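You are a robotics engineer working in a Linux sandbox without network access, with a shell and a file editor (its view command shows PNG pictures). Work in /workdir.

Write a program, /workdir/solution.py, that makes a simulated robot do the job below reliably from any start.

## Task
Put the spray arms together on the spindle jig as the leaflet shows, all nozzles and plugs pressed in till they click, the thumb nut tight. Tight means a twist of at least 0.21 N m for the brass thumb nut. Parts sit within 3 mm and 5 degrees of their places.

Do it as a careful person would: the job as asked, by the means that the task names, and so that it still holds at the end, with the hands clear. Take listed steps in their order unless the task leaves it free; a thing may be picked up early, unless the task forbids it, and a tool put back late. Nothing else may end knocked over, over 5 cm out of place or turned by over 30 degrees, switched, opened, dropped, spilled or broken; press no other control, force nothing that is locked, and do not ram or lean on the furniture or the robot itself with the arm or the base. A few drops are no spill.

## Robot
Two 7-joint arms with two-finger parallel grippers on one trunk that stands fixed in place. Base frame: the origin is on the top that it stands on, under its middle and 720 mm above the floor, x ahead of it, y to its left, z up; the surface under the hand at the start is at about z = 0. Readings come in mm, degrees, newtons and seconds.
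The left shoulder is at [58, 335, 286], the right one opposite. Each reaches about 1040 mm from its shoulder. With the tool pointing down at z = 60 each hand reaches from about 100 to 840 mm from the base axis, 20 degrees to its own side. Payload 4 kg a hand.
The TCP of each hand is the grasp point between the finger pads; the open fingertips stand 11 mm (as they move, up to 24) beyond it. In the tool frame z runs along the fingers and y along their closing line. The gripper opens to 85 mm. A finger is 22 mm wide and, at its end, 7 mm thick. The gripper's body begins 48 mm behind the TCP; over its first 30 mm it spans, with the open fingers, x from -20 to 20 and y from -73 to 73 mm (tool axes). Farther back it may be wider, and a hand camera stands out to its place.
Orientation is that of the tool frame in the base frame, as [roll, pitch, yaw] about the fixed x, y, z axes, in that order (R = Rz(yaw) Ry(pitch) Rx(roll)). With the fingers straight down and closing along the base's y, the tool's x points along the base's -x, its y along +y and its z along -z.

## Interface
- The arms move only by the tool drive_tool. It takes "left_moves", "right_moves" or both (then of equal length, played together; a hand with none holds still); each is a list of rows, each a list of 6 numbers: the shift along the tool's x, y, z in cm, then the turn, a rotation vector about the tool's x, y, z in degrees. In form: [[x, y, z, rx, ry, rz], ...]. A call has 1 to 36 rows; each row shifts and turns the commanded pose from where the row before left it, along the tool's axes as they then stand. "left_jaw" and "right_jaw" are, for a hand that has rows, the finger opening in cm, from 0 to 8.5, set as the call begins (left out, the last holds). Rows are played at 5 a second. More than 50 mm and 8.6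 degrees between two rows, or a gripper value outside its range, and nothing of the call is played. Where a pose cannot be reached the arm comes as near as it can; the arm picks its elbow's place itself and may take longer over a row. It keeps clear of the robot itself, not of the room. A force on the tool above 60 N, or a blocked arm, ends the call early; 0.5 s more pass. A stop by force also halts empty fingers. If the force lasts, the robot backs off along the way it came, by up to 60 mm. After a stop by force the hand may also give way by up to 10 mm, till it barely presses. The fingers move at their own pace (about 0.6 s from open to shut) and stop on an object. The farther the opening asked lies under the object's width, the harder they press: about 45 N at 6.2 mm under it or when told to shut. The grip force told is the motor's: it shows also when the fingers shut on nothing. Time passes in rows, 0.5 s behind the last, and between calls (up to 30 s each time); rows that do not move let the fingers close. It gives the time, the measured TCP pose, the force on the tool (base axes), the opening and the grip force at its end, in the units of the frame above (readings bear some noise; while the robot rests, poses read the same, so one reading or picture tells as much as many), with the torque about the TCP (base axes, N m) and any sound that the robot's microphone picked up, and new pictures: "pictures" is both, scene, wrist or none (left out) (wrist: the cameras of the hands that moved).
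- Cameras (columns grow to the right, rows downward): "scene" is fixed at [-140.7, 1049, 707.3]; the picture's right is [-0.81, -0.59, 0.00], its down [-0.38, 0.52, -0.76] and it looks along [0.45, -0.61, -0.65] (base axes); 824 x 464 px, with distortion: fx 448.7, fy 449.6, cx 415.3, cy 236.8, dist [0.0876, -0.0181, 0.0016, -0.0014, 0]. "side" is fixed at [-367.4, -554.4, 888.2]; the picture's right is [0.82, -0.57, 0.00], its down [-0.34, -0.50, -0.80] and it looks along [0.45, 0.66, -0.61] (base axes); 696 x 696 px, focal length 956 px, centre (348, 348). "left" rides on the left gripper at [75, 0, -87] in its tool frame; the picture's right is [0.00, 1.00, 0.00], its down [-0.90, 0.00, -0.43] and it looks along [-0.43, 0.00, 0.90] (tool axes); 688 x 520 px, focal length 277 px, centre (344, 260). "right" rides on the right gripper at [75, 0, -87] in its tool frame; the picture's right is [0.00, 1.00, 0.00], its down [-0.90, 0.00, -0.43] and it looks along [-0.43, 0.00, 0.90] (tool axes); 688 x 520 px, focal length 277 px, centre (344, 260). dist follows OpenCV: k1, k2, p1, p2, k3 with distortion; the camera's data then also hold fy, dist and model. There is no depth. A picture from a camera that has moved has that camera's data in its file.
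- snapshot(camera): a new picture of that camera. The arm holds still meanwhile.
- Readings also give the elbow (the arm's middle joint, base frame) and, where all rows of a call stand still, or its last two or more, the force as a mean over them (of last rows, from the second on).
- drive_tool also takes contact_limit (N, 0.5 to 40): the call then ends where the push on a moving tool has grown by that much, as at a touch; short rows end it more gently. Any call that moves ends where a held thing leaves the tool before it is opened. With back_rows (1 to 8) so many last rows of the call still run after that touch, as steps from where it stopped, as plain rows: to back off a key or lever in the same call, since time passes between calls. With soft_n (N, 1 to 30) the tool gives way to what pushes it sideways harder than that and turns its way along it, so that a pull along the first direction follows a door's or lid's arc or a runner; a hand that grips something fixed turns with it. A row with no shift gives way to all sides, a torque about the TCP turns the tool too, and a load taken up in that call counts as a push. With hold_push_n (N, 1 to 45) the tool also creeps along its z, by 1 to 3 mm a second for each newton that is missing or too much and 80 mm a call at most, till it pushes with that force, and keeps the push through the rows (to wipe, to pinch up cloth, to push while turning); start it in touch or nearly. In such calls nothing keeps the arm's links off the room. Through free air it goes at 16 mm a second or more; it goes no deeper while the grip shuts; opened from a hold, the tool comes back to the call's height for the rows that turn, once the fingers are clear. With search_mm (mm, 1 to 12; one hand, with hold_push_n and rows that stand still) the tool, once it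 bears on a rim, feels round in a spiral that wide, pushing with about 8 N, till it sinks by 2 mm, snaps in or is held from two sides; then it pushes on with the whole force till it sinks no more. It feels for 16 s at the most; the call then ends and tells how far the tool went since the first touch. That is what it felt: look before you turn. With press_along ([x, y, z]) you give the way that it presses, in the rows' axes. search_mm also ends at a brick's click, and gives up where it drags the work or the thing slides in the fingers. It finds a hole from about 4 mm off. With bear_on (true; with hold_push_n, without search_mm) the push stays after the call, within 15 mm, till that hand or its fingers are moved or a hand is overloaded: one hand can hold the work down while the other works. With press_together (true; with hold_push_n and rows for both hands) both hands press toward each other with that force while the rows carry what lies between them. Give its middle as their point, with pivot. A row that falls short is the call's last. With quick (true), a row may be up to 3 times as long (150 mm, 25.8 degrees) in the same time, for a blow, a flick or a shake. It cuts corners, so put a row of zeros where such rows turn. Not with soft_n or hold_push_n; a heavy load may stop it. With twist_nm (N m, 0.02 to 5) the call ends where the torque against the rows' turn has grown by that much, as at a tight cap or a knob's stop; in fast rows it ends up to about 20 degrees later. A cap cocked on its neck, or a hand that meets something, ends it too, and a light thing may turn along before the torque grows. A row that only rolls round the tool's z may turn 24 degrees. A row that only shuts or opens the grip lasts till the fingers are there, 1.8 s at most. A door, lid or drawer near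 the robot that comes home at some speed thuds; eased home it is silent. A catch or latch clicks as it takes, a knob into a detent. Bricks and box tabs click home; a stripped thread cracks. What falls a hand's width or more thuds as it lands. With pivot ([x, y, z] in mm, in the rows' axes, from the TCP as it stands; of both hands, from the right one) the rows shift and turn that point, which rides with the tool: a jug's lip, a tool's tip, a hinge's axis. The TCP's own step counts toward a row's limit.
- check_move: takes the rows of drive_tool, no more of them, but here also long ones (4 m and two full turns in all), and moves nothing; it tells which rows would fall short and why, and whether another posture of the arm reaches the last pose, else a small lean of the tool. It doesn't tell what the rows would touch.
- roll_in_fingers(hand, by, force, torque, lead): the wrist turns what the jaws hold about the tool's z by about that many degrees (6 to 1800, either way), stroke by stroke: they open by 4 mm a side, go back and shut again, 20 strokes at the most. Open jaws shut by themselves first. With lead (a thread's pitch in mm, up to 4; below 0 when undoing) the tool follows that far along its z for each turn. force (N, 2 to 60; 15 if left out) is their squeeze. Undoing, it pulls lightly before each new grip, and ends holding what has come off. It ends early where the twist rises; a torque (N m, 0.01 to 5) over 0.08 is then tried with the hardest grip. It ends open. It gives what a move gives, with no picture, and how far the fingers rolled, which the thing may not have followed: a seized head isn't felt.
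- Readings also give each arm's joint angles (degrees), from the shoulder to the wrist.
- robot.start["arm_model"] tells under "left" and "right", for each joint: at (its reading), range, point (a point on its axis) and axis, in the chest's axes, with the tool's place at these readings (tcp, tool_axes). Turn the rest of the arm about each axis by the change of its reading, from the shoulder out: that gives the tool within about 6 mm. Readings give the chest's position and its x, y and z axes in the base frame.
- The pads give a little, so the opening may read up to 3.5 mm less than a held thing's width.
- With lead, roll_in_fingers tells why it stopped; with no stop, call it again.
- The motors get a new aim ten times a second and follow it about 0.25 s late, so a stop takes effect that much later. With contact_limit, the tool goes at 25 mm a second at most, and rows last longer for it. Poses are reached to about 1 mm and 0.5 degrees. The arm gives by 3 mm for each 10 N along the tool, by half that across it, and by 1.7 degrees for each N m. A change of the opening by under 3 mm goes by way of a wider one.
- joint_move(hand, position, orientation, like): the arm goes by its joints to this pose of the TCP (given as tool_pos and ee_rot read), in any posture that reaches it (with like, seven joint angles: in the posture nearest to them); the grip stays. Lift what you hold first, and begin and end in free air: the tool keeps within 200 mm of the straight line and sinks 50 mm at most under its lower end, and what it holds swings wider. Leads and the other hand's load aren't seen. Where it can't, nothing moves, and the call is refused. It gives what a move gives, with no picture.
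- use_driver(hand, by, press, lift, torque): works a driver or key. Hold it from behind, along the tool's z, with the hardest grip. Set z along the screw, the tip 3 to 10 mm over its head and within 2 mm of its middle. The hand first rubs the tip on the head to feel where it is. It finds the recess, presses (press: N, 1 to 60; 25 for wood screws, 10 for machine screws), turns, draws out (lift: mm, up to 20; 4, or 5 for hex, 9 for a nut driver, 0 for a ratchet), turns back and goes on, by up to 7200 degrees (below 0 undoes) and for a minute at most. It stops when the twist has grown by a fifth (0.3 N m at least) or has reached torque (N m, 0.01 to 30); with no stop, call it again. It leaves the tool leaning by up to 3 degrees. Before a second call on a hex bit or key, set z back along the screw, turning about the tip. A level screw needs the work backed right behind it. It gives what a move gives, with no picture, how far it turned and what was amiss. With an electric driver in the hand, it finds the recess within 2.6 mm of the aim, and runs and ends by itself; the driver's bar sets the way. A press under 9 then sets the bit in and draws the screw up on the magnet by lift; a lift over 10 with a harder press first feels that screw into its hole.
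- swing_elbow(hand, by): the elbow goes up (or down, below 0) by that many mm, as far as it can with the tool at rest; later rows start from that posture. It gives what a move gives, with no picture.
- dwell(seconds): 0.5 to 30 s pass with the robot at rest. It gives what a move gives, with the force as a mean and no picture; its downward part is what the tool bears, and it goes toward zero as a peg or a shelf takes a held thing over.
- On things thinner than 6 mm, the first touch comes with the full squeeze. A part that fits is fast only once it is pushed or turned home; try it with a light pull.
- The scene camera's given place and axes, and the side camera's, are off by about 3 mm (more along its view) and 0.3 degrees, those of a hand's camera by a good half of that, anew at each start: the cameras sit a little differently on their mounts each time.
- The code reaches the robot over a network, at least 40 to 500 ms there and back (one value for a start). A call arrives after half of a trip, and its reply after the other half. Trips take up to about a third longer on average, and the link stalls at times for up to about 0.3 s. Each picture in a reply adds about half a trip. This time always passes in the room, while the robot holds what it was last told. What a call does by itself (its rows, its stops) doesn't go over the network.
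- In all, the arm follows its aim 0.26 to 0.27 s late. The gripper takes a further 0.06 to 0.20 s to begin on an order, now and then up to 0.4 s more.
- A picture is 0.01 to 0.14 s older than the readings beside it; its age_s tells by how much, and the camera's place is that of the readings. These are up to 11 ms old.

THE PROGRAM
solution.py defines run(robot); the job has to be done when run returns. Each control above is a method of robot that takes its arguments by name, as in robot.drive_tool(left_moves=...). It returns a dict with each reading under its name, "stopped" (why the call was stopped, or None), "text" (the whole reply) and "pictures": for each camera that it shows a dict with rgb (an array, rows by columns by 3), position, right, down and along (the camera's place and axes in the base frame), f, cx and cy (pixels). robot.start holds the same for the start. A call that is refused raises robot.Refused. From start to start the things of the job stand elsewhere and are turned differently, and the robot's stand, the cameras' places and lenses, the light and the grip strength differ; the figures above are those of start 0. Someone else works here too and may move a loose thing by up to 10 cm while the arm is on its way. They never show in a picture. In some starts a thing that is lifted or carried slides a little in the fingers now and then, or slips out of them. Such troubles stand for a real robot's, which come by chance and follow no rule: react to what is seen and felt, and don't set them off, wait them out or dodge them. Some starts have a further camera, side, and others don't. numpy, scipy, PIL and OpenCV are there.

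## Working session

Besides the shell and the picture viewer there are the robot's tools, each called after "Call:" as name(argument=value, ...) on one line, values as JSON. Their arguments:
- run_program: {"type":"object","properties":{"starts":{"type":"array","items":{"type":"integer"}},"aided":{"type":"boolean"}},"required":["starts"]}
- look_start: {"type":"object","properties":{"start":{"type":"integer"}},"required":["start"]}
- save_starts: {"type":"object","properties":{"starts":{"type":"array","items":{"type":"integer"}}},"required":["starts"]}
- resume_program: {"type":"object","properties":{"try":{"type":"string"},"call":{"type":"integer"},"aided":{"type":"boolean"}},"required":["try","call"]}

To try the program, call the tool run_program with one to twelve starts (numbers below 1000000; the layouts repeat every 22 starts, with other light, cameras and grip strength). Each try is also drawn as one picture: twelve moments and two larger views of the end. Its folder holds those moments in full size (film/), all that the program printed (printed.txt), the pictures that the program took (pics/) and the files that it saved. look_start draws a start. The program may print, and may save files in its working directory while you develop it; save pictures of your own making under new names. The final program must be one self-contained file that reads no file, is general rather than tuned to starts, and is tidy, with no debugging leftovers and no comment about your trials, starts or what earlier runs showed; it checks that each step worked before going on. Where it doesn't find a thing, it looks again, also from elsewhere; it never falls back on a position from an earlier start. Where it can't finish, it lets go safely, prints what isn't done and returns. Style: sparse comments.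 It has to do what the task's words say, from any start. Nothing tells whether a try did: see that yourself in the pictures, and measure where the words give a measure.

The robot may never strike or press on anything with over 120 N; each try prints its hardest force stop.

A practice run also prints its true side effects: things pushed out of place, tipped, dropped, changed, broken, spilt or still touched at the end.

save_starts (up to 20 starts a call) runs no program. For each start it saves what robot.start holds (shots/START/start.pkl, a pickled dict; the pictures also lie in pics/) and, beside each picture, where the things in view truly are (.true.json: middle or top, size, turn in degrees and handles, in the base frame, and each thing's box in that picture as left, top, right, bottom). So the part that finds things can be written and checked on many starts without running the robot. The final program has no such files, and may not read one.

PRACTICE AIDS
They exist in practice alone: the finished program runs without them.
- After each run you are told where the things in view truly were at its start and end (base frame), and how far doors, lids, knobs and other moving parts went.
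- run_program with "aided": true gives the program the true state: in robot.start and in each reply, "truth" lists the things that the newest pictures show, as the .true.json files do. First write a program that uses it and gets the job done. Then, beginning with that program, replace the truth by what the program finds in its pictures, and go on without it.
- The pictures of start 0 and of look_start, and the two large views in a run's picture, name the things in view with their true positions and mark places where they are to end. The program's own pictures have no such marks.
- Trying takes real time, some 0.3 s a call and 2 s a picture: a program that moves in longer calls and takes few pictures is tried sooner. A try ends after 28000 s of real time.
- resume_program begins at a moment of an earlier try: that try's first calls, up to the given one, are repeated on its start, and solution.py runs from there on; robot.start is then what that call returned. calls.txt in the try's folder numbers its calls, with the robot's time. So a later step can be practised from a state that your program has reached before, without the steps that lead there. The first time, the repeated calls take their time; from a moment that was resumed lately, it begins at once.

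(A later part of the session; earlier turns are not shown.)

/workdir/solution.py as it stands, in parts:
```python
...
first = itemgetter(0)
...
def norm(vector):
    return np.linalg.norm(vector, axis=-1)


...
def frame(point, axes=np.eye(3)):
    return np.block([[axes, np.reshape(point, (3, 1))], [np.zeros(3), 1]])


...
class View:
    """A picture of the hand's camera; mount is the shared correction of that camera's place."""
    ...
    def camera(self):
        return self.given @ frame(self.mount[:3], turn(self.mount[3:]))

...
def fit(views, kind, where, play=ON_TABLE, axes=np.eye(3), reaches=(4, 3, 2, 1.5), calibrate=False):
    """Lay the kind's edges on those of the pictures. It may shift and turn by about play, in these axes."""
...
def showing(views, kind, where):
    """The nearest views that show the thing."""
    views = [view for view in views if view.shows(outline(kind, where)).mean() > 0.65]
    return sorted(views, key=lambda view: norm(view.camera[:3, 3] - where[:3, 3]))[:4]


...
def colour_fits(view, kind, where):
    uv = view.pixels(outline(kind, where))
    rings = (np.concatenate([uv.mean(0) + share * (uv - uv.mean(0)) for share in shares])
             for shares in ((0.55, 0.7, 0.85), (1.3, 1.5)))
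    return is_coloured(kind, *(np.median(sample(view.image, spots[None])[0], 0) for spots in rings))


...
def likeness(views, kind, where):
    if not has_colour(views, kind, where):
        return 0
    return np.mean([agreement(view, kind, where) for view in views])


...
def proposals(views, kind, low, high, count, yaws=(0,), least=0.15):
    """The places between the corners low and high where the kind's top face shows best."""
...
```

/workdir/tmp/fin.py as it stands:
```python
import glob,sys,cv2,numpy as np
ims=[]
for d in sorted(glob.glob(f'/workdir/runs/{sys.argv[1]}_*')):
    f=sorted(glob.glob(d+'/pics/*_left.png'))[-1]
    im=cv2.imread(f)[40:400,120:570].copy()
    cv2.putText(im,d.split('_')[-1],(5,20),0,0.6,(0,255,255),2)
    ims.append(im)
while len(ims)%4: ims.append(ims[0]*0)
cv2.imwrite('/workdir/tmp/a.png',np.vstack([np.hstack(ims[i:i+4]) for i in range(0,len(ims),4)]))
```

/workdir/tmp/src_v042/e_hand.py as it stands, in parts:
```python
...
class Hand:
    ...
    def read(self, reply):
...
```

Call:
run_program(starts=[148,149,150,151,152,153,154,155,156,157,158,159])

```text
start 148: the program ran to its end; ended at 917 s after 408 calls; force stops 0; side effects: none; picture: runs/042_start148/film.png
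truly, at the start (base frame, mm): wash arm middle [350.0, 592.0, 9.0], turned -2.0 degrees; rinse arm middle [353.0, 155.0, 8.0], turned 5.0 degrees; bearing bush middle [448.0, 732.0, 6.0], turned 135.0 degrees; spacer sleeve middle [438.0, 661.0, 14.0], turned 103.0 degrees; thrust ring middle [477.0, 81.0, 5.0], turned 87.0 degrees; wash nozzle middle [482.0, 680.0, 12.0], turned 12.0 degrees; wash nozzle middle [499.0, 812.0, 12.0], turned -110.0 degrees; wash nozzle middle [402.0, 826.0, 12.0], turned -92.0 degrees; large end plug middle [117.0, 748.0, 12.0], turned -133.0 degrees; wash nozzle middle [567.0, 697.0, 12.0], turned 48.0 degrees; wash nozzle middle [351.0, 835.0, 12.0], turned 98.0 degrees; wash nozzle middle [87.0, 510.0, 12.0], turned -11.0 degrees; large end plug middle [153.0, 624.0, 12.0], turned -140.0 degrees; rinse nozzle middle [171.0, 303.0, 12.0], turned -120.0 degrees; small end plug middle [160.0, 13.0, 12.0], turned -4.0 degrees; small end plug middle [139.0, 355.0, 12.0], turned 179.0 degrees
truly, at the end (base frame, mm): wash arm middle [345.0, 371.0, 41.0], turned 90.0 degrees; rinse arm middle [345.0, 370.0, 85.0], turned 0.0 degrees; bearing bush middle [345.0, 370.0, 26.0], turned 155.0 degrees; spacer sleeve middle [345.0, 370.0, 64.0], turned 38.0 degrees; thrust ring middle [345.0, 369.0, 97.0], turned 154.0 degrees; wash nozzle middle [345.0, 292.0, 53.0], turned -48.0 degrees; wash nozzle middle [345.0, 479.0, 53.0], turned -144.0 degrees; wash nozzle middle [345.0, 421.0, 53.0], turned -137.0 degrees; large end plug middle [345.0, 511.0, 53.0], turned 176.0 degrees; wash nozzle middle [345.0, 450.0, 53.0], turned 22.0 degrees; wash nozzle middle [345.0, 263.0, 53.0], turned 93.0 degrees; wash nozzle middle [345.0, 321.0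, 53.0], turned -99.0 degrees; large end plug middle [345.0, 231.0, 53.0], turned 136.0 degrees; rinse nozzle middle [259.0, 369.0, 96.0], turned -107.0 degrees; small end plug middle [225.0, 369.0, 95.0], turned -21.0 degrees; small end plug middle [465.0, 370.0, 96.0], turned -134.0 degrees
Setback: the bearing bush slipped out of the fingers.
Setback: the large end plug does not sit in its place.
The spray arms are assembled and the thumb nut is tight.

start 149: the program ran to its end; ended at 843 s after 354 calls; force stops 0; side effects: none; picture: runs/042_start149/film.png
truly, at the start (base frame, mm): wash arm middle [350.0, 592.0, 9.0], turned -2.0 degrees; rinse arm middle [348.0, 140.0, 8.0], turned -4.0 degrees; bearing bush middle [455.0, 725.0, 6.0], turned -134.0 degrees; spacer sleeve middle [150.0, 562.0, 14.0], turned -79.0 degrees; thrust ring middle [450.0, 21.0, 5.0], turned 112.0 degrees; wash nozzle middle [350.0, 825.0, 12.0], turned 89.0 degrees; wash nozzle middle [87.0, 576.0, 12.0], turned -106.0 degrees; wash nozzle middle [475.0, 788.0, 12.0], turned -167.0 degrees; large end plug middle [83.0, 755.0, 12.0], turned -45.0 degrees; wash nozzle middle [583.0, 672.0, 12.0], turned 84.0 degrees; wash nozzle middle [301.0, 786.0, 12.0], turned 37.0 degrees; wash nozzle middle [234.0, 802.0, 12.0], turned -41.0 degrees; large end plug middle [176.0, 456.0, 12.0], turned 91.0 degrees; rinse nozzle middle [134.0, 154.0, 12.0], turned 166.0 degrees; small end plug middle [173.0, 314.0, 12.0], turned 143.0 degrees; small end plug middle [92.0, 35.0, 12.0], turned 69.0 degrees
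truly, at the end (base frame, mm): wash arm middle [345.0, 370.0, 41.0], turned 90.0 degrees; rinse arm middle [345.0, 370.0, 85.0], turned 0.0 degrees; bearing bush middle [346.0, 370.0, 26.0], turned 120.0 degrees; spacer sleeve middle [345.0, 369.0, 64.0], turned -138.0 degrees; thrust ring middle [344.0, 370.0, 97.0], turned 136.0 degrees; wash nozzle middle [345.0, 420.0, 53.0], turned 95.0 degrees; wash nozzle middle [345.0, 320.0, 53.0], turned -137.0 degrees; wash nozzle middle [346.0, 449.0, 53.0], turned 158.0 degrees; large end plug middle [346.0, 510.0, 53.0], turned -98.0 degrees; wash nozzle middle [346.0, 478.0, 53.0], turned 19.0 degrees; wash nozzle middle [345.0, 262.0, 53.0], turned 29.0 degrees; wash nozzle middle [345.0, 291.0, 53.0], turned 164.0 degrees; large end plug middle [344.0, 230.0, 53.0], turned 118.0 degrees; rinse nozzle middle [293.0, 370.0, 95.0], turned -172.0 degrees; small end plug middle [225.0, 369.0, 96.0], turned 161.0 degrees; small end plug middle [465.0, 371.0, 96.0], turned -170.0 degrees
The spray arms are assembled and the thumb nut is tight.

start 150: the program ran to its end; ended at 956 s after 381 calls; force stops 0; side effects: none; picture: runs/042_start150/film.png
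truly, at the start (base frame, mm): wash arm middle [225.0, 547.0, 9.0], turned 3.0 degrees; rinse arm middle [288.0, 117.0, 8.0], turned -3.0 degrees; bearing bush middle [482.0, 737.0, 6.0], turned -60.0 degrees; spacer sleeve middle [532.0, 573.0, 14.0], turned 25.0 degrees; thrust ring middle [521.0, 26.0, 5.0], turned 151.0 degrees; wash nozzle middle [582.0, 563.0, 12.0], turned -170.0 degrees; wash nozzle middle [83.0, 722.0, 12.0], turned -161.0 degrees; wash nozzle middle [391.0, 622.0, 12.0], turned -84.0 degrees; large end plug middle [427.0, 687.0, 12.0], turned -8.0 degrees; wash nozzle middle [392.0, 757.0, 12.0], turned 126.0 degrees; wash nozzle middle [106.0, 647.0, 12.0], turned 113.0 degrees; wash nozzle middle [157.0, 774.0, 12.0], turned 87.0 degrees; large end plug middle [309.0, 755.0, 12.0], turned 104.0 degrees; rinse nozzle middle [472.0, -40.0, 12.0], turned -147.0 degrees; small end plug middle [236.0, 61.0, 12.0], turned -96.0 degrees; small end plug middle [108.0, 93.0, 12.0], turned 160.0 degrees
truly, at the end (base frame, mm): wash arm middle [295.0, 320.0, 41.0], turned 90.0 degrees; rinse arm middle [296.0, 320.0, 86.0], turned 0.0 degrees; bearing bush middle [295.0, 320.0, 26.0], turned -37.0 degrees; spacer sleeve middle [295.0, 320.0, 64.0], turned -46.0 degrees; thrust ring middle [294.0, 320.0, 97.0], turned -134.0 degrees; wash nozzle middle [295.0, 399.0, 53.0], turned 171.0 degrees; wash nozzle middle [294.0, 428.0, 53.0], turned 86.0 degrees; wash nozzle middle [296.0, 213.0, 53.0], turned -81.0 degrees; large end plug middle [296.0, 180.0, 53.0], turned -103.0 degrees; wash nozzle middle [295.0, 270.0, 53.0], turned -54.0 degrees; wash nozzle middle [296.0, 242.0, 53.0], turned -103.0 degrees; wash nozzle middle [295.0,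 370.0, 53.0], turned 129.0 degrees; large end plug middle [294.0, 460.0, 53.0], turned 117.0 degrees; rinse nozzle middle [244.0, 320.0, 95.0], turned -40.0 degrees; small end plug middle [175.0, 321.0, 96.0], turned -78.0 degrees; small end plug middle [416.0, 320.0, 95.0], turned -159.0 degrees
Setback: the wash nozzle slipped out of the fingers.
The spray arms are assembled and the thumb nut is tight.

start 151: the program ran to its end; ended at 964 s after 369 calls; force stops 0; side effects: none; picture: runs/042_start151/film.png
truly, at the start (base frame, mm): wash arm middle [258.0, 561.0, 9.0], turned -1.0 degrees; rinse arm middle [350.0, 102.0, 8.0], turned 2.0 degrees; bearing bush middle [654.0, 710.0, 6.0], turned 69.0 degrees; spacer sleeve middle [472.0, 764.0, 14.0], turned 80.0 degrees; thrust ring middle [75.0, 74.0, 5.0], turned -108.0 degrees; wash nozzle middle [181.0, 717.0, 12.0], turned 16.0 degrees; wash nozzle middle [428.0, 765.0, 12.0], turned 109.0 degrees; wash nozzle middle [155.0, 644.0, 12.0], turned -142.0 degrees; large end plug middle [541.0, 651.0, 12.0], turned 107.0 degrees; wash nozzle middle [481.0, 683.0, 12.0], turned 83.0 degrees; wash nozzle middle [230.0, 766.0, 12.0], turned 64.0 degrees; wash nozzle middle [608.0, 571.0, 12.0], turned -15.0 degrees; large end plug middle [486.0, 581.0, 12.0], turned -157.0 degrees; rinse nozzle middle [108.0, 250.0, 12.0], turned 75.0 degrees; small end plug middle [468.0, -23.0, 12.0], turned 1.0 degrees; small end plug middle [76.0, 180.0, 12.0], turned 40.0 degrees
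truly, at the end (base frame, mm): wash arm middle [345.0, 321.0, 41.0], turned -90.0 degrees; rinse arm middle [346.0, 320.0, 85.0], turned 0.0 degrees; bearing bush middle [345.0, 320.0, 26.0], turned -36.0 degrees; spacer sleeve middle [345.0, 320.0, 64.0], turned -29.0 degrees; thrust ring middle [344.0, 320.0, 97.0], turned -130.0 degrees; wash nozzle middle [346.0, 271.0, 53.0], turned -56.0 degrees; wash nozzle middle [345.0, 429.0, 53.0], turned 116.0 degrees; wash nozzle middle [345.0, 371.0, 53.0], turned -141.0 degrees; large end plug middle [346.0, 181.0, 53.0], turned 15.0 degrees; wash nozzle middle [346.0, 242.0, 53.0], turned 63.0 degrees; wash nozzle middle [345.0, 400.0, 53.0], turned -29.0 degrees; wash nozzle middle [346.0, 213.0, 53.0], turned -67.0 degrees; large end plug middle [345.0, 461.0, 53.0], turned -135.0 degrees; rinse nozzle middle [261.0, 320.0, 96.0], turned 74.0 degrees; small end plug middle [466.0, 321.0, 96.0], turned 73.0 degrees; small end plug middle [226.0, 320.0, 96.0], turned 41.0 degrees
The spray arms are assembled and the thumb nut is tight.

start 152: the program ran to its end; ended at 1436 s after 615 calls; force stops 0; side effects: none; picture: runs/042_start152/film.png
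truly, at the start (base frame, mm): wash arm middle [299.0, 627.0, 9.0], turned 0.0 degrees; rinse arm middle [294.0, 219.0, 8.0], turned 2.0 degrees; bearing bush middle [205.0, 852.0, 6.0], turned -108.0 degrees; spacer sleeve middle [396.0, 755.0, 14.0], turned -42.0 degrees; thrust ring middle [491.0, 107.0, 5.0], turned -78.0 degrees; wash nozzle middle [470.0, 879.0, 12.0], turned 27.0 degrees; wash nozzle middle [159.0, 835.0, 12.0], turned 158.0 degrees; wash nozzle middle [510.0, 703.0, 12.0], turned -65.0 degrees; large end plug middle [462.0, 769.0, 12.0], turned 72.0 degrees; wash nozzle middle [47.0, 739.0, 12.0], turned -88.0 degrees; wash nozzle middle [103.0, 560.0, 12.0], turned -76.0 degrees; wash nozzle middle [425.0, 833.0, 12.0], turned 108.0 degrees; large end plug middle [36.0, 623.0, 12.0], turned -141.0 degrees; rinse nozzle middle [22.0, 81.0, 12.0], turned 88.0 degrees; small end plug middle [495.0, 43.0, 12.0], turned -49.0 degrees; small end plug middle [58.0, 104.0, 12.0], turned -110.0 degrees
truly, at the end (base frame, mm): wash arm middle [295.0, 419.0, 41.0], turned 90.0 degrees; rinse arm middle [294.0, 420.0, 85.0], turned 0.0 degrees; bearing bush middle [295.0, 419.0, 26.0], turned -91.0 degrees; spacer sleeve middle [295.0, 419.0, 64.0], turned -41.0 degrees; thrust ring middle [295.0, 419.0, 97.0], turned 4.0 degrees; wash nozzle middle [295.0, 369.0, 53.0], turned -13.0 degrees; wash nozzle middle [295.0, 527.0, 53.0], turned 103.0 degrees; wash nozzle middle [296.0, 311.0, 53.0], turned -51.0 degrees; large end plug middle [296.0, 279.0, 53.0], turned -23.0 degrees; wash nozzle middle [295.0, 469.0, 53.0], turned -96.0 degrees; wash nozzle middle [295.0, 498.0, 53.0], turned -177.0 degrees; wash nozzle middle [295.0, 340.0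, 53.0], turned -12.0 degrees; large end plug middle [295.0, 559.0, 53.0], turned 162.0 degrees; rinse nozzle middle [242.0, 420.0, 95.0], turned 33.0 degrees; small end plug middle [174.0, 419.0, 96.0], turned 33.0 degrees; small end plug middle [414.0, 420.0, 96.0], turned -90.0 degrees
Setback: the wash nozzle was not where it had been seen.
Setback: the wash nozzle slipped out of the fingers.
Setback: the wash nozzle slipped out of the fingers.
Setback: the large end plug slipped out of the fingers.
Setback: the rinse nozzle slipped out of the fingers.
Setback: the rinse nozzle slipped out of the fingers.
The spray arms are assembled and the thumb nut is tight.

start 153: the program ran to its end; ended at 993 s after 439 calls; force stops 0; side effects: none; picture: runs/042_start153/film.png
truly, at the start (base frame, mm): wash arm middle [288.0, 542.0, 9.0], turned -1.0 degrees; rinse arm middle [275.0, 85.0, 8.0], turned -2.0 degrees; bearing bush middle [384.0, 644.0, 6.0], turned 65.0 degrees; spacer sleeve middle [467.0, 771.0, 14.0], turned 104.0 degrees; thrust ring middle [492.0, 63.0, 5.0], turned -70.0 degrees; wash nozzle middle [-18.0, 427.0, 12.0], turned 110.0 degrees; wash nozzle middle [98.0, 581.0, 12.0], turned 100.0 degrees; wash nozzle middle [279.0, 761.0, 12.0], turned 70.0 degrees; large end plug middle [389.0, 749.0, 12.0], turned -28.0 degrees; wash nozzle middle [247.0, 706.0, 16.0], turned 0.0 degrees; wash nozzle middle [101.0, 510.0, 12.0], turned -106.0 degrees; wash nozzle middle [603.0, 698.0, 12.0], turned -164.0 degrees; large end plug middle [531.0, 646.0, 12.0], turned 25.0 degrees; rinse nozzle middle [131.0, 228.0, 12.0], turned -69.0 degrees; small end plug middle [78.0, 247.0, 12.0], turned -29.0 degrees; small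 end plug middle [-26.0, 138.0, 12.0], turned 142.0 degrees
truly, at the end (base frame, mm): wash arm middle [295.0, 320.0, 41.0], turned -90.0 degrees; rinse arm middle [296.0, 320.0, 85.0], turned 0.0 degrees; bearing bush middle [296.0, 320.0, 26.0], turned -14.0 degrees; spacer sleeve middle [295.0, 319.0, 64.0], turned 129.0 degrees; thrust ring middle [295.0, 319.0, 97.0], turned -80.0 degrees; wash nozzle middle [295.0, 370.0, 53.0], turned 52.0 degrees; wash nozzle middle [295.0, 399.0, 53.0], turned 145.0 degrees; wash nozzle middle [295.0, 428.0, 53.0], turned -6.0 degrees; large end plug middle [295.0, 460.0, 53.0], turned -1.0 degrees; wash nozzle middle [296.0, 241.0, 53.0], turned -35.0 degrees; wash nozzle middle [296.0, 270.0, 53.0], turned -169.0 degrees; wash nozzle middle [296.0, 212.0, 53.0], turned 89.0 degrees; large end plug middle [296.0, 180.0, 53.0], turned -97.0 degrees; rinse nozzle middle [244.0, 320.0, 96.0], turned -34.0 degrees; small end plug middle [176.0, 320.0, 96.0], turned -41.0 degrees; small end plug middle [416.0, 319.0, 96.0], turned -76.0 degrees
Setback: the bearing bush slipped out of the fingers.
Setback: the rinse arm slipped out of the fingers.
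The spray arms are assembled and the thumb nut is tight.

start 154: the program ran to its end; ended at 896 s after 404 calls; force stops 0; side effects: none; picture: runs/042_start154/film.png
truly, at the start (base frame, mm): wash arm middle [205.0, 538.0, 9.0], turned 4.0 degrees; rinse arm middle [298.0, 86.0, 8.0], turned -8.0 degrees; bearing bush middle [541.0, 581.0, 6.0], turned -140.0 degrees; spacer sleeve middle [609.0, 636.0, 14.0], turned -97.0 degrees; thrust ring middle [385.0, 10.0, 5.0], turned 40.0 degrees; wash nozzle middle [49.0, 638.0, 12.0], turned -171.0 degrees; wash nozzle middle [478.0, 579.0, 12.0], turned 77.0 degrees; wash nozzle middle [537.0, 737.0, 12.0], turned 3.0 degrees; large end plug middle [429.0, 641.0, 12.0], turned -106.0 degrees; wash nozzle middle [118.0, 695.0, 12.0], turned -39.0 degrees; wash nozzle middle [77.0, 744.0, 12.0], turned 91.0 degrees; wash nozzle middle [306.0, 774.0, 12.0], turned 154.0 degrees; large end plug middle [372.0, 741.0, 12.0], turned 174.0 degrees; rinse nozzle middle [343.0, -10.0, 12.0], turned 90.0 degrees; small end plug middle [73.0, -42.0, 12.0], turned 66.0 degrees; small end plug middle [479.0, 47.0, 12.0], turned -89.0 degrees
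truly, at the end (base frame, mm): wash arm middle [295.0, 320.0, 41.0], turned 90.0 degrees; rinse arm middle [295.0, 319.0, 85.0], turned 0.0 degrees; spacer sleeve middle [295.0, 320.0, 64.0], turned 158.0 degrees; thrust ring middle [295.0, 320.0, 97.0], turned 99.0 degrees; wash nozzle middle [296.0, 241.0, 53.0], turned -29.0 degrees; wash nozzle middle [296.0, 212.0, 53.0], turned 89.0 degrees; wash nozzle middle [295.0, 399.0, 53.0], turned 148.0 degrees; large end plug middle [295.0, 460.0, 53.0], turned -107.0 degrees; wash nozzle middle [295.0, 428.0, 53.0], turned -46.0 degrees; wash nozzle middle [295.0, 270.0, 53.0], turned 136.0 degrees; wash nozzle middle [295.0, 370.0, 53.0], turned 140.0 degrees; large end plug middle [296.0, 180.0, 53.0], turned 28.0 degrees; rinse nozzle middle [347.0, 320.0, 95.0], turned 168.0 degrees; small end plug middle [175.0, 319.0, 96.0], turned 111.0 degrees; small end plug middle [415.0, 320.0, 96.0], turned -35.0 degrees; rinse nozzle middle [243.0, 319.0, 96.0], turned -157.0 degrees
Setback: the wash nozzle slipped out of the fingers.
The spray arms are assembled and the thumb nut is tight.

start 155: the program ran to its end; ended at 914 s after 393 calls; force stops 0; side effects: none; picture: runs/042_start155/film.png
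truly, at the start (base frame, mm): wash arm middle [334.0, 494.0, 9.0], turned -5.0 degrees; rinse arm middle [321.0, 45.0, 8.0], turned 11.0 degrees; bearing bush middle [471.0, 629.0, 6.0], turned 165.0 degrees; spacer sleeve middle [453.0, 570.0, 14.0], turned -18.0 degrees; thrust ring middle [171.0, -35.0, 5.0], turned -89.0 degrees; wash nozzle middle [263.0, 699.0, 12.0], turned -146.0 degrees; wash nozzle middle [179.0, 721.0, 12.0], turned -153.0 degrees; wash nozzle middle [496.0, 563.0, 12.0], turned -54.0 degrees; large end plug middle [144.0, 263.0, 12.0], turned -104.0 degrees; wash nozzle middle [399.0, 709.0, 12.0], turned 175.0 degrees; wash nozzle middle [178.0, 413.0, 12.0], turned -125.0 degrees; wash nozzle middle [185.0, 612.0, 12.0], turned 164.0 degrees; large end plug middle [326.0, 686.0, 12.0], turned 55.0 degrees; rinse nozzle middle [580.0, -111.0, 12.0], turned -39.0 degrees; small end plug middle [136.0, 182.0, 12.0], turned -16.0 degrees; small end plug middle [94.0, -26.0, 12.0], turned 166.0 degrees
truly, at the end (base frame, mm): wash arm middle [345.0, 271.0, 41.0], turned -90.0 degrees; rinse arm middle [346.0, 271.0, 85.0], turned 180.0 degrees; bearing bush middle [345.0, 271.0, 26.0], turned 79.0 degrees; spacer sleeve middle [345.0, 270.0, 64.0], turned -88.0 degrees; thrust ring middle [345.0, 270.0, 97.0], turned 31.0 degrees; wash nozzle middle [345.0, 221.0, 53.0], turned -150.0 degrees; wash nozzle middle [346.0, 379.0, 53.0], turned 171.0 degrees; wash nozzle middle [345.0, 192.0, 53.0], turned -64.0 degrees; large end plug middle [344.0, 131.0, 53.0], turned -134.0 degrees; wash nozzle middle [345.0, 163.0, 53.0], turned 130.0 degrees; wash nozzle middle [345.0, 321.0, 53.0], turned -77.0 degrees; wash nozzle middle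 [346.0, 350.0, 53.0], turned 95.0 degrees; large end plug middle [346.0, 411.0, 53.0], turned 5.0 degrees; rinse nozzle middle [431.0, 270.0, 96.0], turned -7.0 degrees; small end plug middle [225.0, 271.0, 96.0], turned 20.0 degrees; small end plug middle [466.0, 270.0, 95.0], turned -50.0 degrees
Setback: the large end plug was not where it had been seen.
The spray arms are assembled and the thumb nut is tight.

start 156: the program ran to its end; ended at 802 s after 352 calls; force stops 0; side effects: none; picture: runs/042_start156/film.png
truly, at the start (base frame, mm): wash arm middle [336.0, 594.0, 9.0], turned -2.0 degrees; rinse arm middle [354.0, 153.0, 8.0], turned -2.0 degrees; bearing bush middle [449.0, 806.0, 6.0], turned -134.0 degrees; spacer sleeve middle [519.0, 676.0, 14.0], turned -19.0 degrees; thrust ring middle [640.0, 29.0, 5.0], turned 114.0 degrees; wash nozzle middle [427.0, 657.0, 12.0], turned 172.0 degrees; wash nozzle middle [146.0, 381.0, 12.0], turned -61.0 degrees; wash nozzle middle [607.0, 711.0, 12.0], turned -72.0 degrees; large end plug middle [438.0, 716.0, 12.0], turned -109.0 degrees; wash nozzle middle [155.0, 437.0, 12.0], turned -65.0 degrees; wash nozzle middle [158.0, 475.0, 12.0], turned 159.0 degrees; wash nozzle middle [152.0, 608.0, 12.0], turned -162.0 degrees; large end plug middle [119.0, 768.0, 12.0], turned 4.0 degrees; rinse nozzle middle [142.0, 279.0, 12.0], turned 170.0 degrees; small end plug middle [88.0, 98.0, 12.0], turned -57.0 degrees; small end plug middle [589.0, 80.0, 12.0], turned 131.0 degrees
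truly, at the end (base frame, mm): wash arm middle [345.0, 370.0, 41.0], turned 90.0 degrees; rinse arm middle [345.0, 370.0, 86.0], turned 0.0 degrees; bearing bush middle [345.0, 371.0, 26.0], turned -150.0 degrees; spacer sleeve middle [344.0, 370.0, 64.0], turned -71.0 degrees; thrust ring middle [344.0, 370.0, 97.0], turned -122.0 degrees; wash nozzle middle [345.0, 449.0, 53.0], turned -152.0 degrees; wash nozzle middle [346.0, 320.0, 53.0], turned -135.0 degrees; wash nozzle middle [345.0, 478.0, 53.0], turned -10.0 degrees; large end plug middle [346.0, 230.0, 53.0], turned -140.0 degrees; wash nozzle middle [346.0, 291.0, 53.0], turned -33.0 degrees; wash nozzle middle [346.0, 262.0, 53.0], turned 174.0 degrees; wash nozzle middle [345.0, 420.0, 53.0], turned -176.0 degrees; large end plug middle [345.0, 510.0, 53.0], turned -36.0 degrees; rinse nozzle middle [293.0, 370.0, 95.0], turned 179.0 degrees; small end plug middle [465.0, 370.0, 96.0], turned -24.0 degrees; small end plug middle [225.0, 369.0, 95.0], turned -119.0 degrees
The spray arms are assembled and the thumb nut is tight.

start 157: the program ran to its end; ended at 891 s after 350 calls; force stops 0; side effects: none; picture: runs/042_start157/film.png
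truly, at the start (base frame, mm): wash arm middle [262.0, 580.0, 9.0], turned 5.0 degrees; rinse arm middle [356.0, 162.0, 8.0], turned 1.0 degrees; bearing bush middle [144.0, 680.0, 6.0], turned 46.0 degrees; spacer sleeve middle [505.0, 621.0, 14.0], turned -163.0 degrees; thrust ring middle [83.0, 91.0, 5.0], turned -162.0 degrees; wash nozzle middle [470.0, 677.0, 12.0], turned 59.0 degrees; wash nozzle middle [555.0, 688.0, 12.0], turned 128.0 degrees; wash nozzle middle [515.0, 723.0, 12.0], turned -21.0 degrees; large end plug middle [258.0, 805.0, 12.0], turned 178.0 degrees; wash nozzle middle [96.0, 684.0, 12.0], turned 13.0 degrees; wash nozzle middle [430.0, 649.0, 12.0], turned -92.0 degrees; wash nozzle middle [321.0, 815.0, 12.0], turned 0.0 degrees; large end plug middle [372.0, 837.0, 12.0], turned -33.0 degrees; rinse nozzle middle [162.0, 195.0, 12.0], turned -4.0 degrees; small end plug middle [160.0, 362.0, 12.0], turned -148.0 degrees; small end plug middle [501.0, 8.0, 12.0], turned -159.0 degrees
truly, at the end (base frame, mm): wash arm middle [345.0, 369.0, 41.0], turned 90.0 degrees; rinse arm middle [346.0, 370.0, 85.0], turned 0.0 degrees; bearing bush middle [345.0, 370.0, 26.0], turned 8.0 degrees; spacer sleeve middle [345.0, 370.0, 64.0], turned 155.0 degrees; thrust ring middle [345.0, 370.0, 97.0], turned 171.0 degrees; wash nozzle middle [345.0, 261.0, 53.0], turned 55.0 degrees; wash nozzle middle [344.0, 477.0, 53.0], turned 112.0 degrees; wash nozzle middle [344.0, 448.0, 53.0], turned -52.0 degrees; large end plug middle [345.0, 229.0, 53.0], turned 117.0 degrees; wash nozzle middle [345.0, 319.0, 53.0], turned -15.0 degrees; wash nozzle middle [345.0, 290.0, 53.0], turned 159.0 degrees; wash nozzle middle [345.0, 419.0, 53.0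], turned -3.0 degrees; large end plug middle [344.0, 509.0, 53.0], turned -68.0 degrees; rinse nozzle middle [261.0, 369.0, 96.0], turned 23.0 degrees; small end plug middle [226.0, 369.0, 96.0], turned 148.0 degrees; small end plug middle [466.0, 370.0, 96.0], turned -77.0 degrees
The spray arms are assembled and the thumb nut is tight.

start 158: the program ran to its end; ended at 841 s after 362 calls; force stops 0; side effects: none; picture: runs/042_start158/film.png
truly, at the start (base frame, mm): wash arm middle [364.0, 497.0, 9.0], turned 2.0 degrees; rinse arm middle [342.0, 56.0, 8.0], turned -2.0 degrees; bearing bush middle [435.0, 574.0, 6.0], turned -75.0 degrees; spacer sleeve middle [308.0, 687.0, 14.0], turned -162.0 degrees; thrust ring middle [134.0, 14.0, 5.0], turned 34.0 degrees; wash nozzle middle [46.0, 589.0, 12.0], turned -94.0 degrees; wash nozzle middle [519.0, 552.0, 12.0], turned 102.0 degrees; wash nozzle middle [81.0, 445.0, 12.0], turned -40.0 degrees; large end plug middle [125.0, 710.0, 12.0], turned -130.0 degrees; wash nozzle middle [174.0, 377.0, 12.0], turned -112.0 degrees; wash nozzle middle [429.0, 693.0, 12.0], turned -3.0 degrees; wash nozzle middle [505.0, 601.0, 12.0], turned -60.0 degrees; large end plug middle [576.0, 537.0, 12.0], turned -142.0 degrees; rinse nozzle middle [184.0, 75.0, 12.0], turned 79.0 degrees; small end plug middle [79.0, -54.0, 12.0], turned 27.0 degrees; small end plug middle [398.0, 4.0, 12.0], turned -165.0 degrees
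truly, at the end (base frame, mm): wash arm middle [345.0, 270.0, 41.0], turned -90.0 degrees; rinse arm middle [345.0, 270.0, 85.0], turned 0.0 degrees; bearing bush middle [345.0, 270.0, 26.0], turned -66.0 degrees; spacer sleeve middle [344.0, 270.0, 64.0], turned 73.0 degrees; thrust ring middle [344.0, 270.0, 97.0], turned 43.0 degrees; wash nozzle middle [346.0, 378.0, 53.0], turned -80.0 degrees; wash nozzle middle [345.0, 220.0, 53.0], turned 16.0 degrees; wash nozzle middle [345.0, 320.0, 53.0], turned -40.0 degrees; large end plug middle [346.0, 410.0, 53.0], turned -140.0 degrees; wash nozzle middle [346.0, 349.0, 53.0], turned 157.0 degrees; wash nozzle middle [344.0, 191.0, 53.0], turned -42.0 degrees; wash nozzle middle [344.0, 162.0, 53.0], turned -79.0 degrees; large end plug middle [344.0, 130.0, 53.0], turned 130.0 degrees; rinse nozzle middle [260.0, 270.0, 96.0], turned 79.0 degrees; small end plug middle [225.0, 270.0, 95.0], turned 67.0 degrees; small end plug middle [465.0, 270.0, 95.0], turned -119.0 degrees
The spray arms are assembled and the thumb nut is tight.

start 159: the program ran to its end; ended at 920 s after 376 calls; force stops 0; side effects: none; picture: runs/042_start159/film.png
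truly, at the start (base frame, mm): wash arm middle [345.0, 512.0, 9.0], turned 1.0 degrees; rinse arm middle [353.0, 73.0, 8.0], turned -2.0 degrees; bearing bush middle [574.0, 627.0, 6.0], turned 165.0 degrees; spacer sleeve middle [510.0, 713.0, 14.0], turned -49.0 degrees; thrust ring middle [108.0, -78.0, 5.0], turned -138.0 degrees; wash nozzle middle [285.0, 717.0, 12.0], turned -78.0 degrees; wash nozzle middle [143.0, 459.0, 12.0], turned 67.0 degrees; wash nozzle middle [55.0, 459.0, 12.0], turned -14.0 degrees; large end plug middle [121.0, 628.0, 12.0], turned -155.0 degrees; wash nozzle middle [332.0, 704.0, 12.0], turned -68.0 degrees; wash nozzle middle [112.0, 579.0, 12.0], turned 14.0 degrees; wash nozzle middle [126.0, 674.0, 12.0], turned -31.0 degrees; large end plug middle [495.0, 589.0, 12.0], turned -40.0 degrees; rinse nozzle middle [560.0, -93.0, 12.0], turned -95.0 degrees; small end plug middle [275.0, 11.0, 12.0], turned 35.0 degrees; small end plug middle [404.0, -42.0, 12.0], turned 86.0 degrees
truly, at the end (base frame, mm): wash arm middle [345.0, 271.0, 41.0], turned -90.0 degrees; rinse arm middle [345.0, 270.0, 85.0], turned 0.0 degrees; bearing bush middle [345.0, 270.0, 26.0], turned 64.0 degrees; spacer sleeve middle [345.0, 270.0, 64.0], turned -41.0 degrees; thrust ring middle [345.0, 271.0, 97.0], turned -68.0 degrees; wash nozzle middle [345.0, 192.0, 53.0], turned -148.0 degrees; wash nozzle middle [345.0, 350.0, 53.0], turned -37.0 degrees; wash nozzle middle [345.0, 321.0, 53.0], turned -10.0 degrees; large end plug middle [345.0, 411.0, 53.0], turned 154.0 degrees; wash nozzle middle [345.0, 163.0, 53.0], turned -137.0 degrees; wash nozzle middle [345.0, 379.0, 53.0], turned 36.0 degrees; wash nozzle middle [345.0, 221.0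, 53.0], turned -172.0 degrees; large end plug middle [345.0, 131.0, 53.0], turned -66.0 degrees; rinse nozzle middle [260.0, 269.0, 96.0], turned -146.0 degrees; small end plug middle [465.0, 270.0, 96.0], turned 85.0 degrees; small end plug middle [225.0, 269.0, 95.0], turned 114.0 degrees
The spray arms are assembled and the thumb nut is tight.
```

```bash
cd /workdir; python tmp/fin.py 042; for d in runs/042_*; do echo -n "$(basename $d):$(grep -c roll_in $d/calls.txt) "; done
```

```text
042_start148:3 042_start149:3 042_start150:3 042_start151:3 042_start152:3 042_start153:3 042_start154:3 042_start155:3 042_start156:3 042_start157:3 042_start158:3 042_start159:3 
```

View /workdir/tmp/a.png

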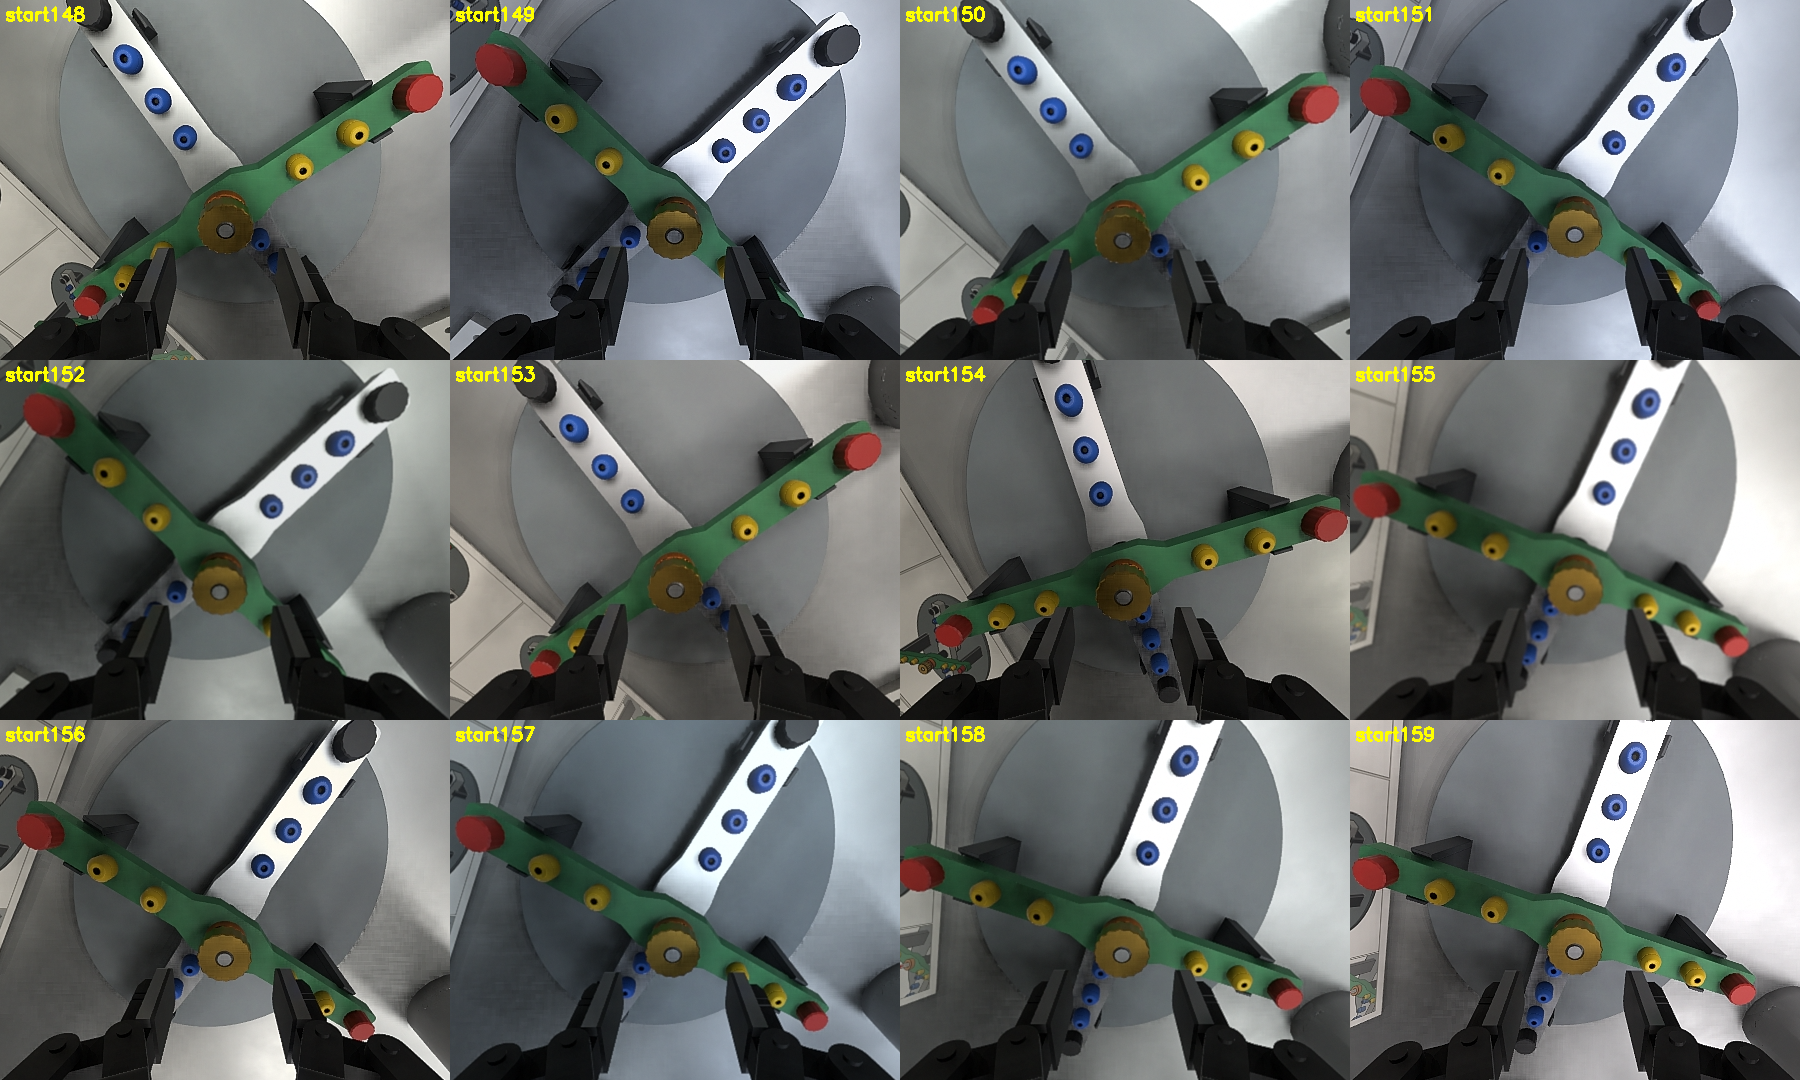

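View /workdir/runs/042_start152/film.png

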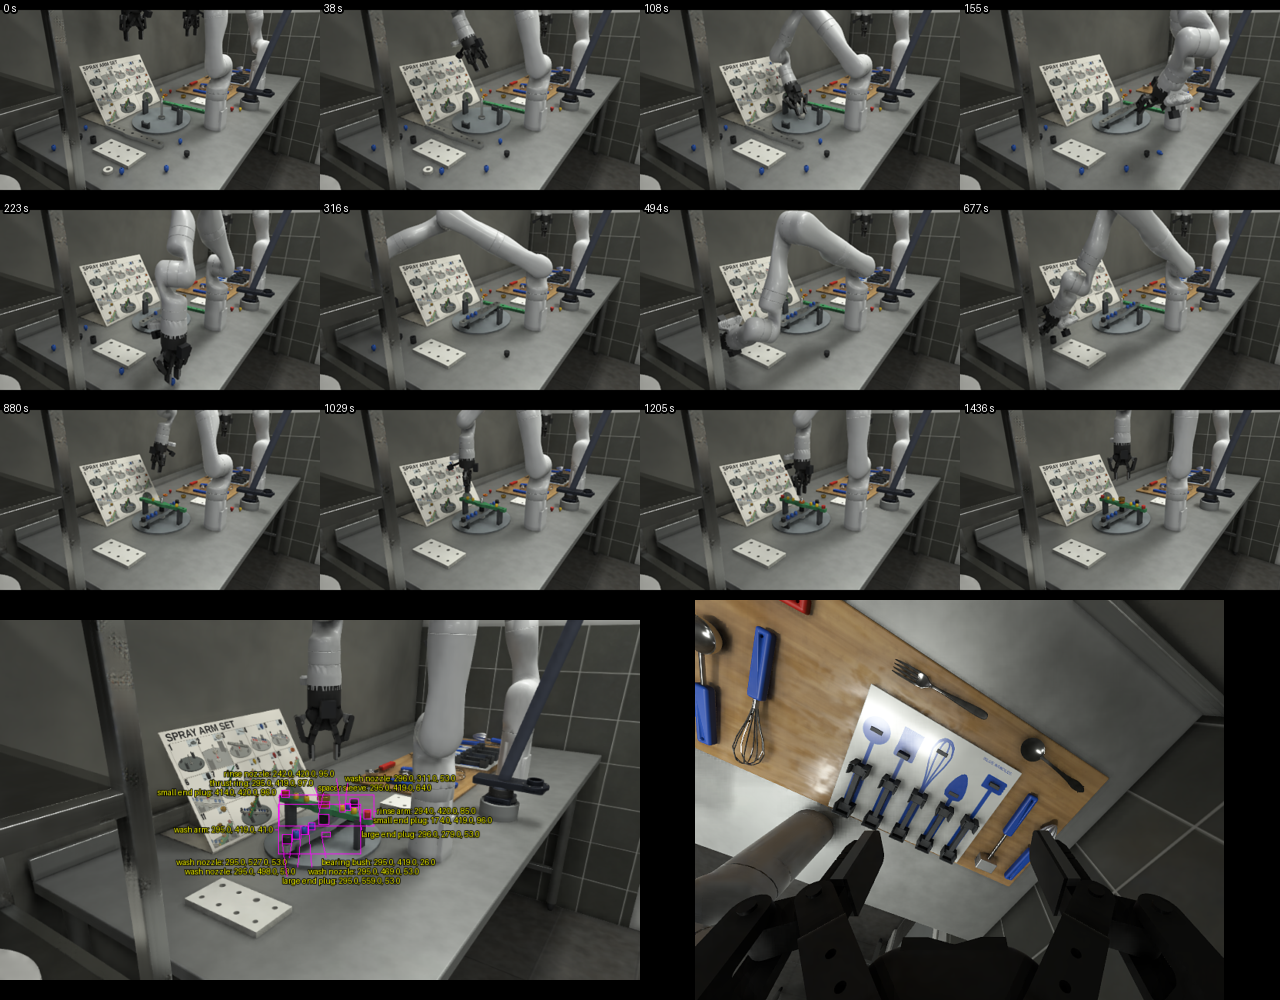

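```bash
cd /workdir && ls runs/042_start152/film | tr '\n' ' '; ls runs/042_start152/pics | tail -12 | tr '\n' ' '; cat tmp/fin.py; python - <<'E'
import glob,re
for d in ['runs/042_start148']:
    L=open(d+'/calls.txt').read().splitlines()
    print(len(L), len(glob.glob(d+'/pics/*.png')))
E
```

```text
00_0s.png 01_38s.png 02_108s.png 03_155s.png 04_223s.png 05_316s.png 06_494s.png 07_677s.png 08_880s.png 09_1029s.png 10_1205s.png 11_1436s.png 629_left.json 629_left.png 641_left.json 641_left.png 643_left.json 643_left.png 645_left.json 645_left.png 656_left.json 656_left.png 668_left.json 668_left.png import glob,sys,cv2,numpy as np
ims=[]
for d in sorted(glob.glob(f'/workdir/runs/{sys.argv[1]}_*')):
    f=sorted(glob.glob(d+'/pics/*_left.png'))[-1]
    im=cv2.imread(f)[40:400,120:570].copy()
    cv2.putText(im,d.split('_')[-1],(5,20),0,0.6,(0,255,255),2)
    ims.append(im)
while len(ims)%4: ims.append(ims[0]*0)
cv2.imwrite('/workdir/tmp/a.png',np.vstack([np.hstack(ims[i:i+4]) for i in range(0,len(ims),4)]))
408 89
```

```bash
cd /workdir && cat > tmp/endcheck.py <<'E'
import sys,glob,json,cv2,numpy as np,importlib.util
spec=importlib.util.spec_from_file_location('s','/workdir/solution.py'); s=importlib.util.module_from_spec(spec); sys.modules['s']=s; spec.loader.exec_module(s)
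JIGS={}
def load(f,gap,mount):
    j=json.load(open(f[:-3]+'json')); j['rgb']=cv2.imread(f)[...,::-1].copy()
    return s.View(j,gap,mount)
ims=[]
for d in sorted(glob.glob(f'/workdir/runs/{sys.argv[1]}_*')):
    fs=sorted(glob.glob(d+'/pics/*_left.png'),key=lambda f:int(f.split('/')[-1].split('_')[0]))
    mount=np.zeros(6); first=[load(f,85,mount) for f in fs[:4]]
    jig=s.proposals(first[:1],s.JIG,(100,-100),(550,700),1,range(-90,90,6),least=0.42)[0]
    jig=s.fit(first[:1],s.JIG,jig,reaches=(6,4,3,2)); jig=s.fit(first,s.JIG,jig,reaches=(4,3,2,2,1.5,1.5),calibrate=True)
    views=[load(f,40,mount) for f in fs[-10:]]
    views=[v for v in views if s.norm((v.camera[:3,3]-jig[:3,3])[:2])<230]
    arm=s.fit(views,s.RINSE_ARM,jig@s.frame(78*s.UP),[1,1,1e-3,1e-3,1e-3,.5],reaches=(3,2,1.5))
    out=[]
    for x in sorted(s.RINSE_JETS):
        seat=arm@s.frame((x,0,7)); near=s.showing(views,s.RINSE_NOZZLE,seat)
        near=[v for v in near if s.colour_fits(v,s.RINSE_NOZZLE,seat)]
        w=s.fit(near,s.RINSE_NOZZLE,seat,[.3,.3,5,1e-3,1e-3,1e-3],reaches=(4,3,2,1.5))
        out.append(f'{(w-seat)[2,3]:+.1f}({len(near)},{s.likeness(near,s.RINSE_NOZZLE,w):.2f})')
    seat=jig@s.frame(102*s.UP); w=s.fit(views[-1:],s.NUT,seat,[.5,.5,5,1e-3,1e-3,1],reaches=(5,3,2,1.5))
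    print(d.split('_')[-1],'yellow dz',*out,'nut dz %+.1f (%.2f)'%((w-seat)[2,3],s.likeness(views[-1:],s.NUT,w)))
E
python tmp/endcheck.py 042
```

```text
start148 yellow dz -0.7(4,0.67) -0.5(4,0.66) -1.5(2,0.93) -1.6(2,0.95) nut dz +0.7 (0.78)Traceback (most recent call last):
  File "/workdir/tmp/endcheck.py", line 11, in <module>
    jig=s.proposals(first[:1],s.JIG,(100,-100),(550,700),1,range(-90,90,6),least=0.42)[0]
        ~~~~~~~~~~~~~~~~~~~~~~~~~~~~~~~~~~~~~~~~~~~~~~~~~~~~~~~~~~~~~~~~~~~~~~~~~~~~~~^^^
IndexError: list index out of range
```

```bash
cd /workdir && python - <<'E'
p='tmp/endcheck.py'; t=open(p).read()
t=t.replace("""first=[load(f,85,mount) for f in fs[:4]]
    jig=s.proposals(first[:1],s.JIG,(100,-100),(550,700),1,range(-90,90,6),least=0.42)[0]
    jig=s.fit(first[:1],s.JIG,jig,reaches=(6,4,3,2));""","""first=[load(f,85,mount) for f in fs[:7]]
    for n in range(1,5):
        found=s.proposals(first[:n],s.JIG,(100,-100),(550,700),1,range(-90,90,6),least=0.42)
        if found: break
    first=first[:n+3]; print('looks',n,end=' ')
    jig=s.fit(first[:n],s.JIG,found[0],reaches=(6,4,3,2));""")
open(p,'w').write(t)
E
python tmp/endcheck.py 042; python - <<'E'
import glob,cv2,numpy as np,json
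d='/workdir/runs/042_start148'
fs=sorted(glob.glob(d+'/pics/*_left.png'),key=lambda f:int(f.split('/')[-1].split('_')[0]))
print([f.split('/')[-1].split('_')[0] for f in fs])
E
```

```text
looks 1 start148 yellow dz -0.7(4,0.67) -0.5(4,0.66) -1.5(2,0.93) -1.6(2,0.95) nut dz +0.7 (0.78)
looks 2 start149 yellow dz -1.5(2,0.76) -1.8(2,0.75) -1.3(4,0.73) -1.3(4,0.71) nut dz -0.2 (0.80)
looks 1 start150 yellow dz -1.4(3,0.67) -1.5(4,0.61) -0.8(2,0.76) -1.2(2,0.74) nut dz -1.1 (0.62)
looks 1 start151 yellow dz -0.8(2,0.72) -1.0(2,0.70) -0.7(4,0.82) -0.7(4,0.87) nut dz -0.4 (0.76)
looks 1 start152 yellow dz -1.0(3,0.68) -1.3(3,0.62) -1.0(3,0.78) -1.1(3,0.77) nut dz -0.8 (0.74)
looks 1 start153 yellow dz -1.0(2,0.73) -1.0(3,0.66) -0.7(2,0.70) -0.8(3,0.63) nut dz -1.1 (0.72)
looks 1 start154 yellow dz -1.3(1,0.84) -1.5(1,0.86) -1.3(3,0.74) -1.5(3,0.84) nut dz -1.3 (0.81)
looks 1 start155 yellow dz -0.4(1,0.63) -1.0(1,0.48) -0.7(4,0.60) -0.2(4,0.61) nut dz -0.7 (0.55)
looks 2 start156 yellow dz -1.5(3,0.78) -1.8(3,0.81) -1.3(3,0.87) -1.4(3,0.90) nut dz -0.3 (0.77)
looks 1 start157 yellow dz +0.2(1,0.54) -0.9(2,0.58) -0.8(4,0.70) -1.1(4,0.64) nut dz -0.6 (0.65)
looks 1 start158 yellow dz -0.7(1,0.70) -0.7(1,0.69) -1.4(3,0.80) -1.1(3,0.75) nut dz -0.9 (0.76)
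looks 2 start159 yellow dz -0.6(1,0.81) -0.4(1,0.91) -1.1(3,0.90) -1.1(3,0.85) nut dz -0.9 (0.79)
['000', '005', '008', '010', '013', '015', '018', '020', '022', '025', '029', '032', '035', '037', '041', '044', '054', '056', '059', '061', '075', '078', '080', '087', '097', '099', '102', '115', '117', '119', '132', '135', '137', '151', '154', '156', '168', '171', '173', '185', '187', '189', '201', '203', '205', '218', '228', '230', '232', '247', '249', '261', '263', '265', '279', '281', '283', '289', '299', '301', '303', '314', '317', '319', '330', '332', '334', '346', '349', '351', '363', '365', '367', '379', '381', '393', '395', '397', '409', '411', '413', '426', '429', '431', '442', '453']
```

```bash
cd /workdir && python - <<'E'
import cv2,numpy as np
d='/workdir/runs/042_start148/pics/'
ims=[]
for n in ('201','205','218','228','230','232','247','261'):
    im=cv2.imread(d+n+'_left.png')[60:420,130:560].copy(); cv2.putText(im,n,(5,20),0,0.6,(0,255,255),2); ims.append(im)
cv2.imwrite('tmp/a.png',np.vstack([np.hstack(ims[:4]),np.hstack(ims[4:])]))
E
grep -n snapshot runs/042_start148/calls.txt | sed -n 42,52p | cut -d: -f2 | tr '\n' ';'
```

```text
170 320.2 s snapshot;172 323.6 s snapshot;174 324.8 s snapshot;185 356.5 s snapshot;194 392.6 s snapshot;196 396.0 s snapshot;198 399.0 s snapshot;211 439.9 s snapshot;213 442.1 s snapshot;224 462.2 s snapshot;226 464.6 s snapshot;
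```

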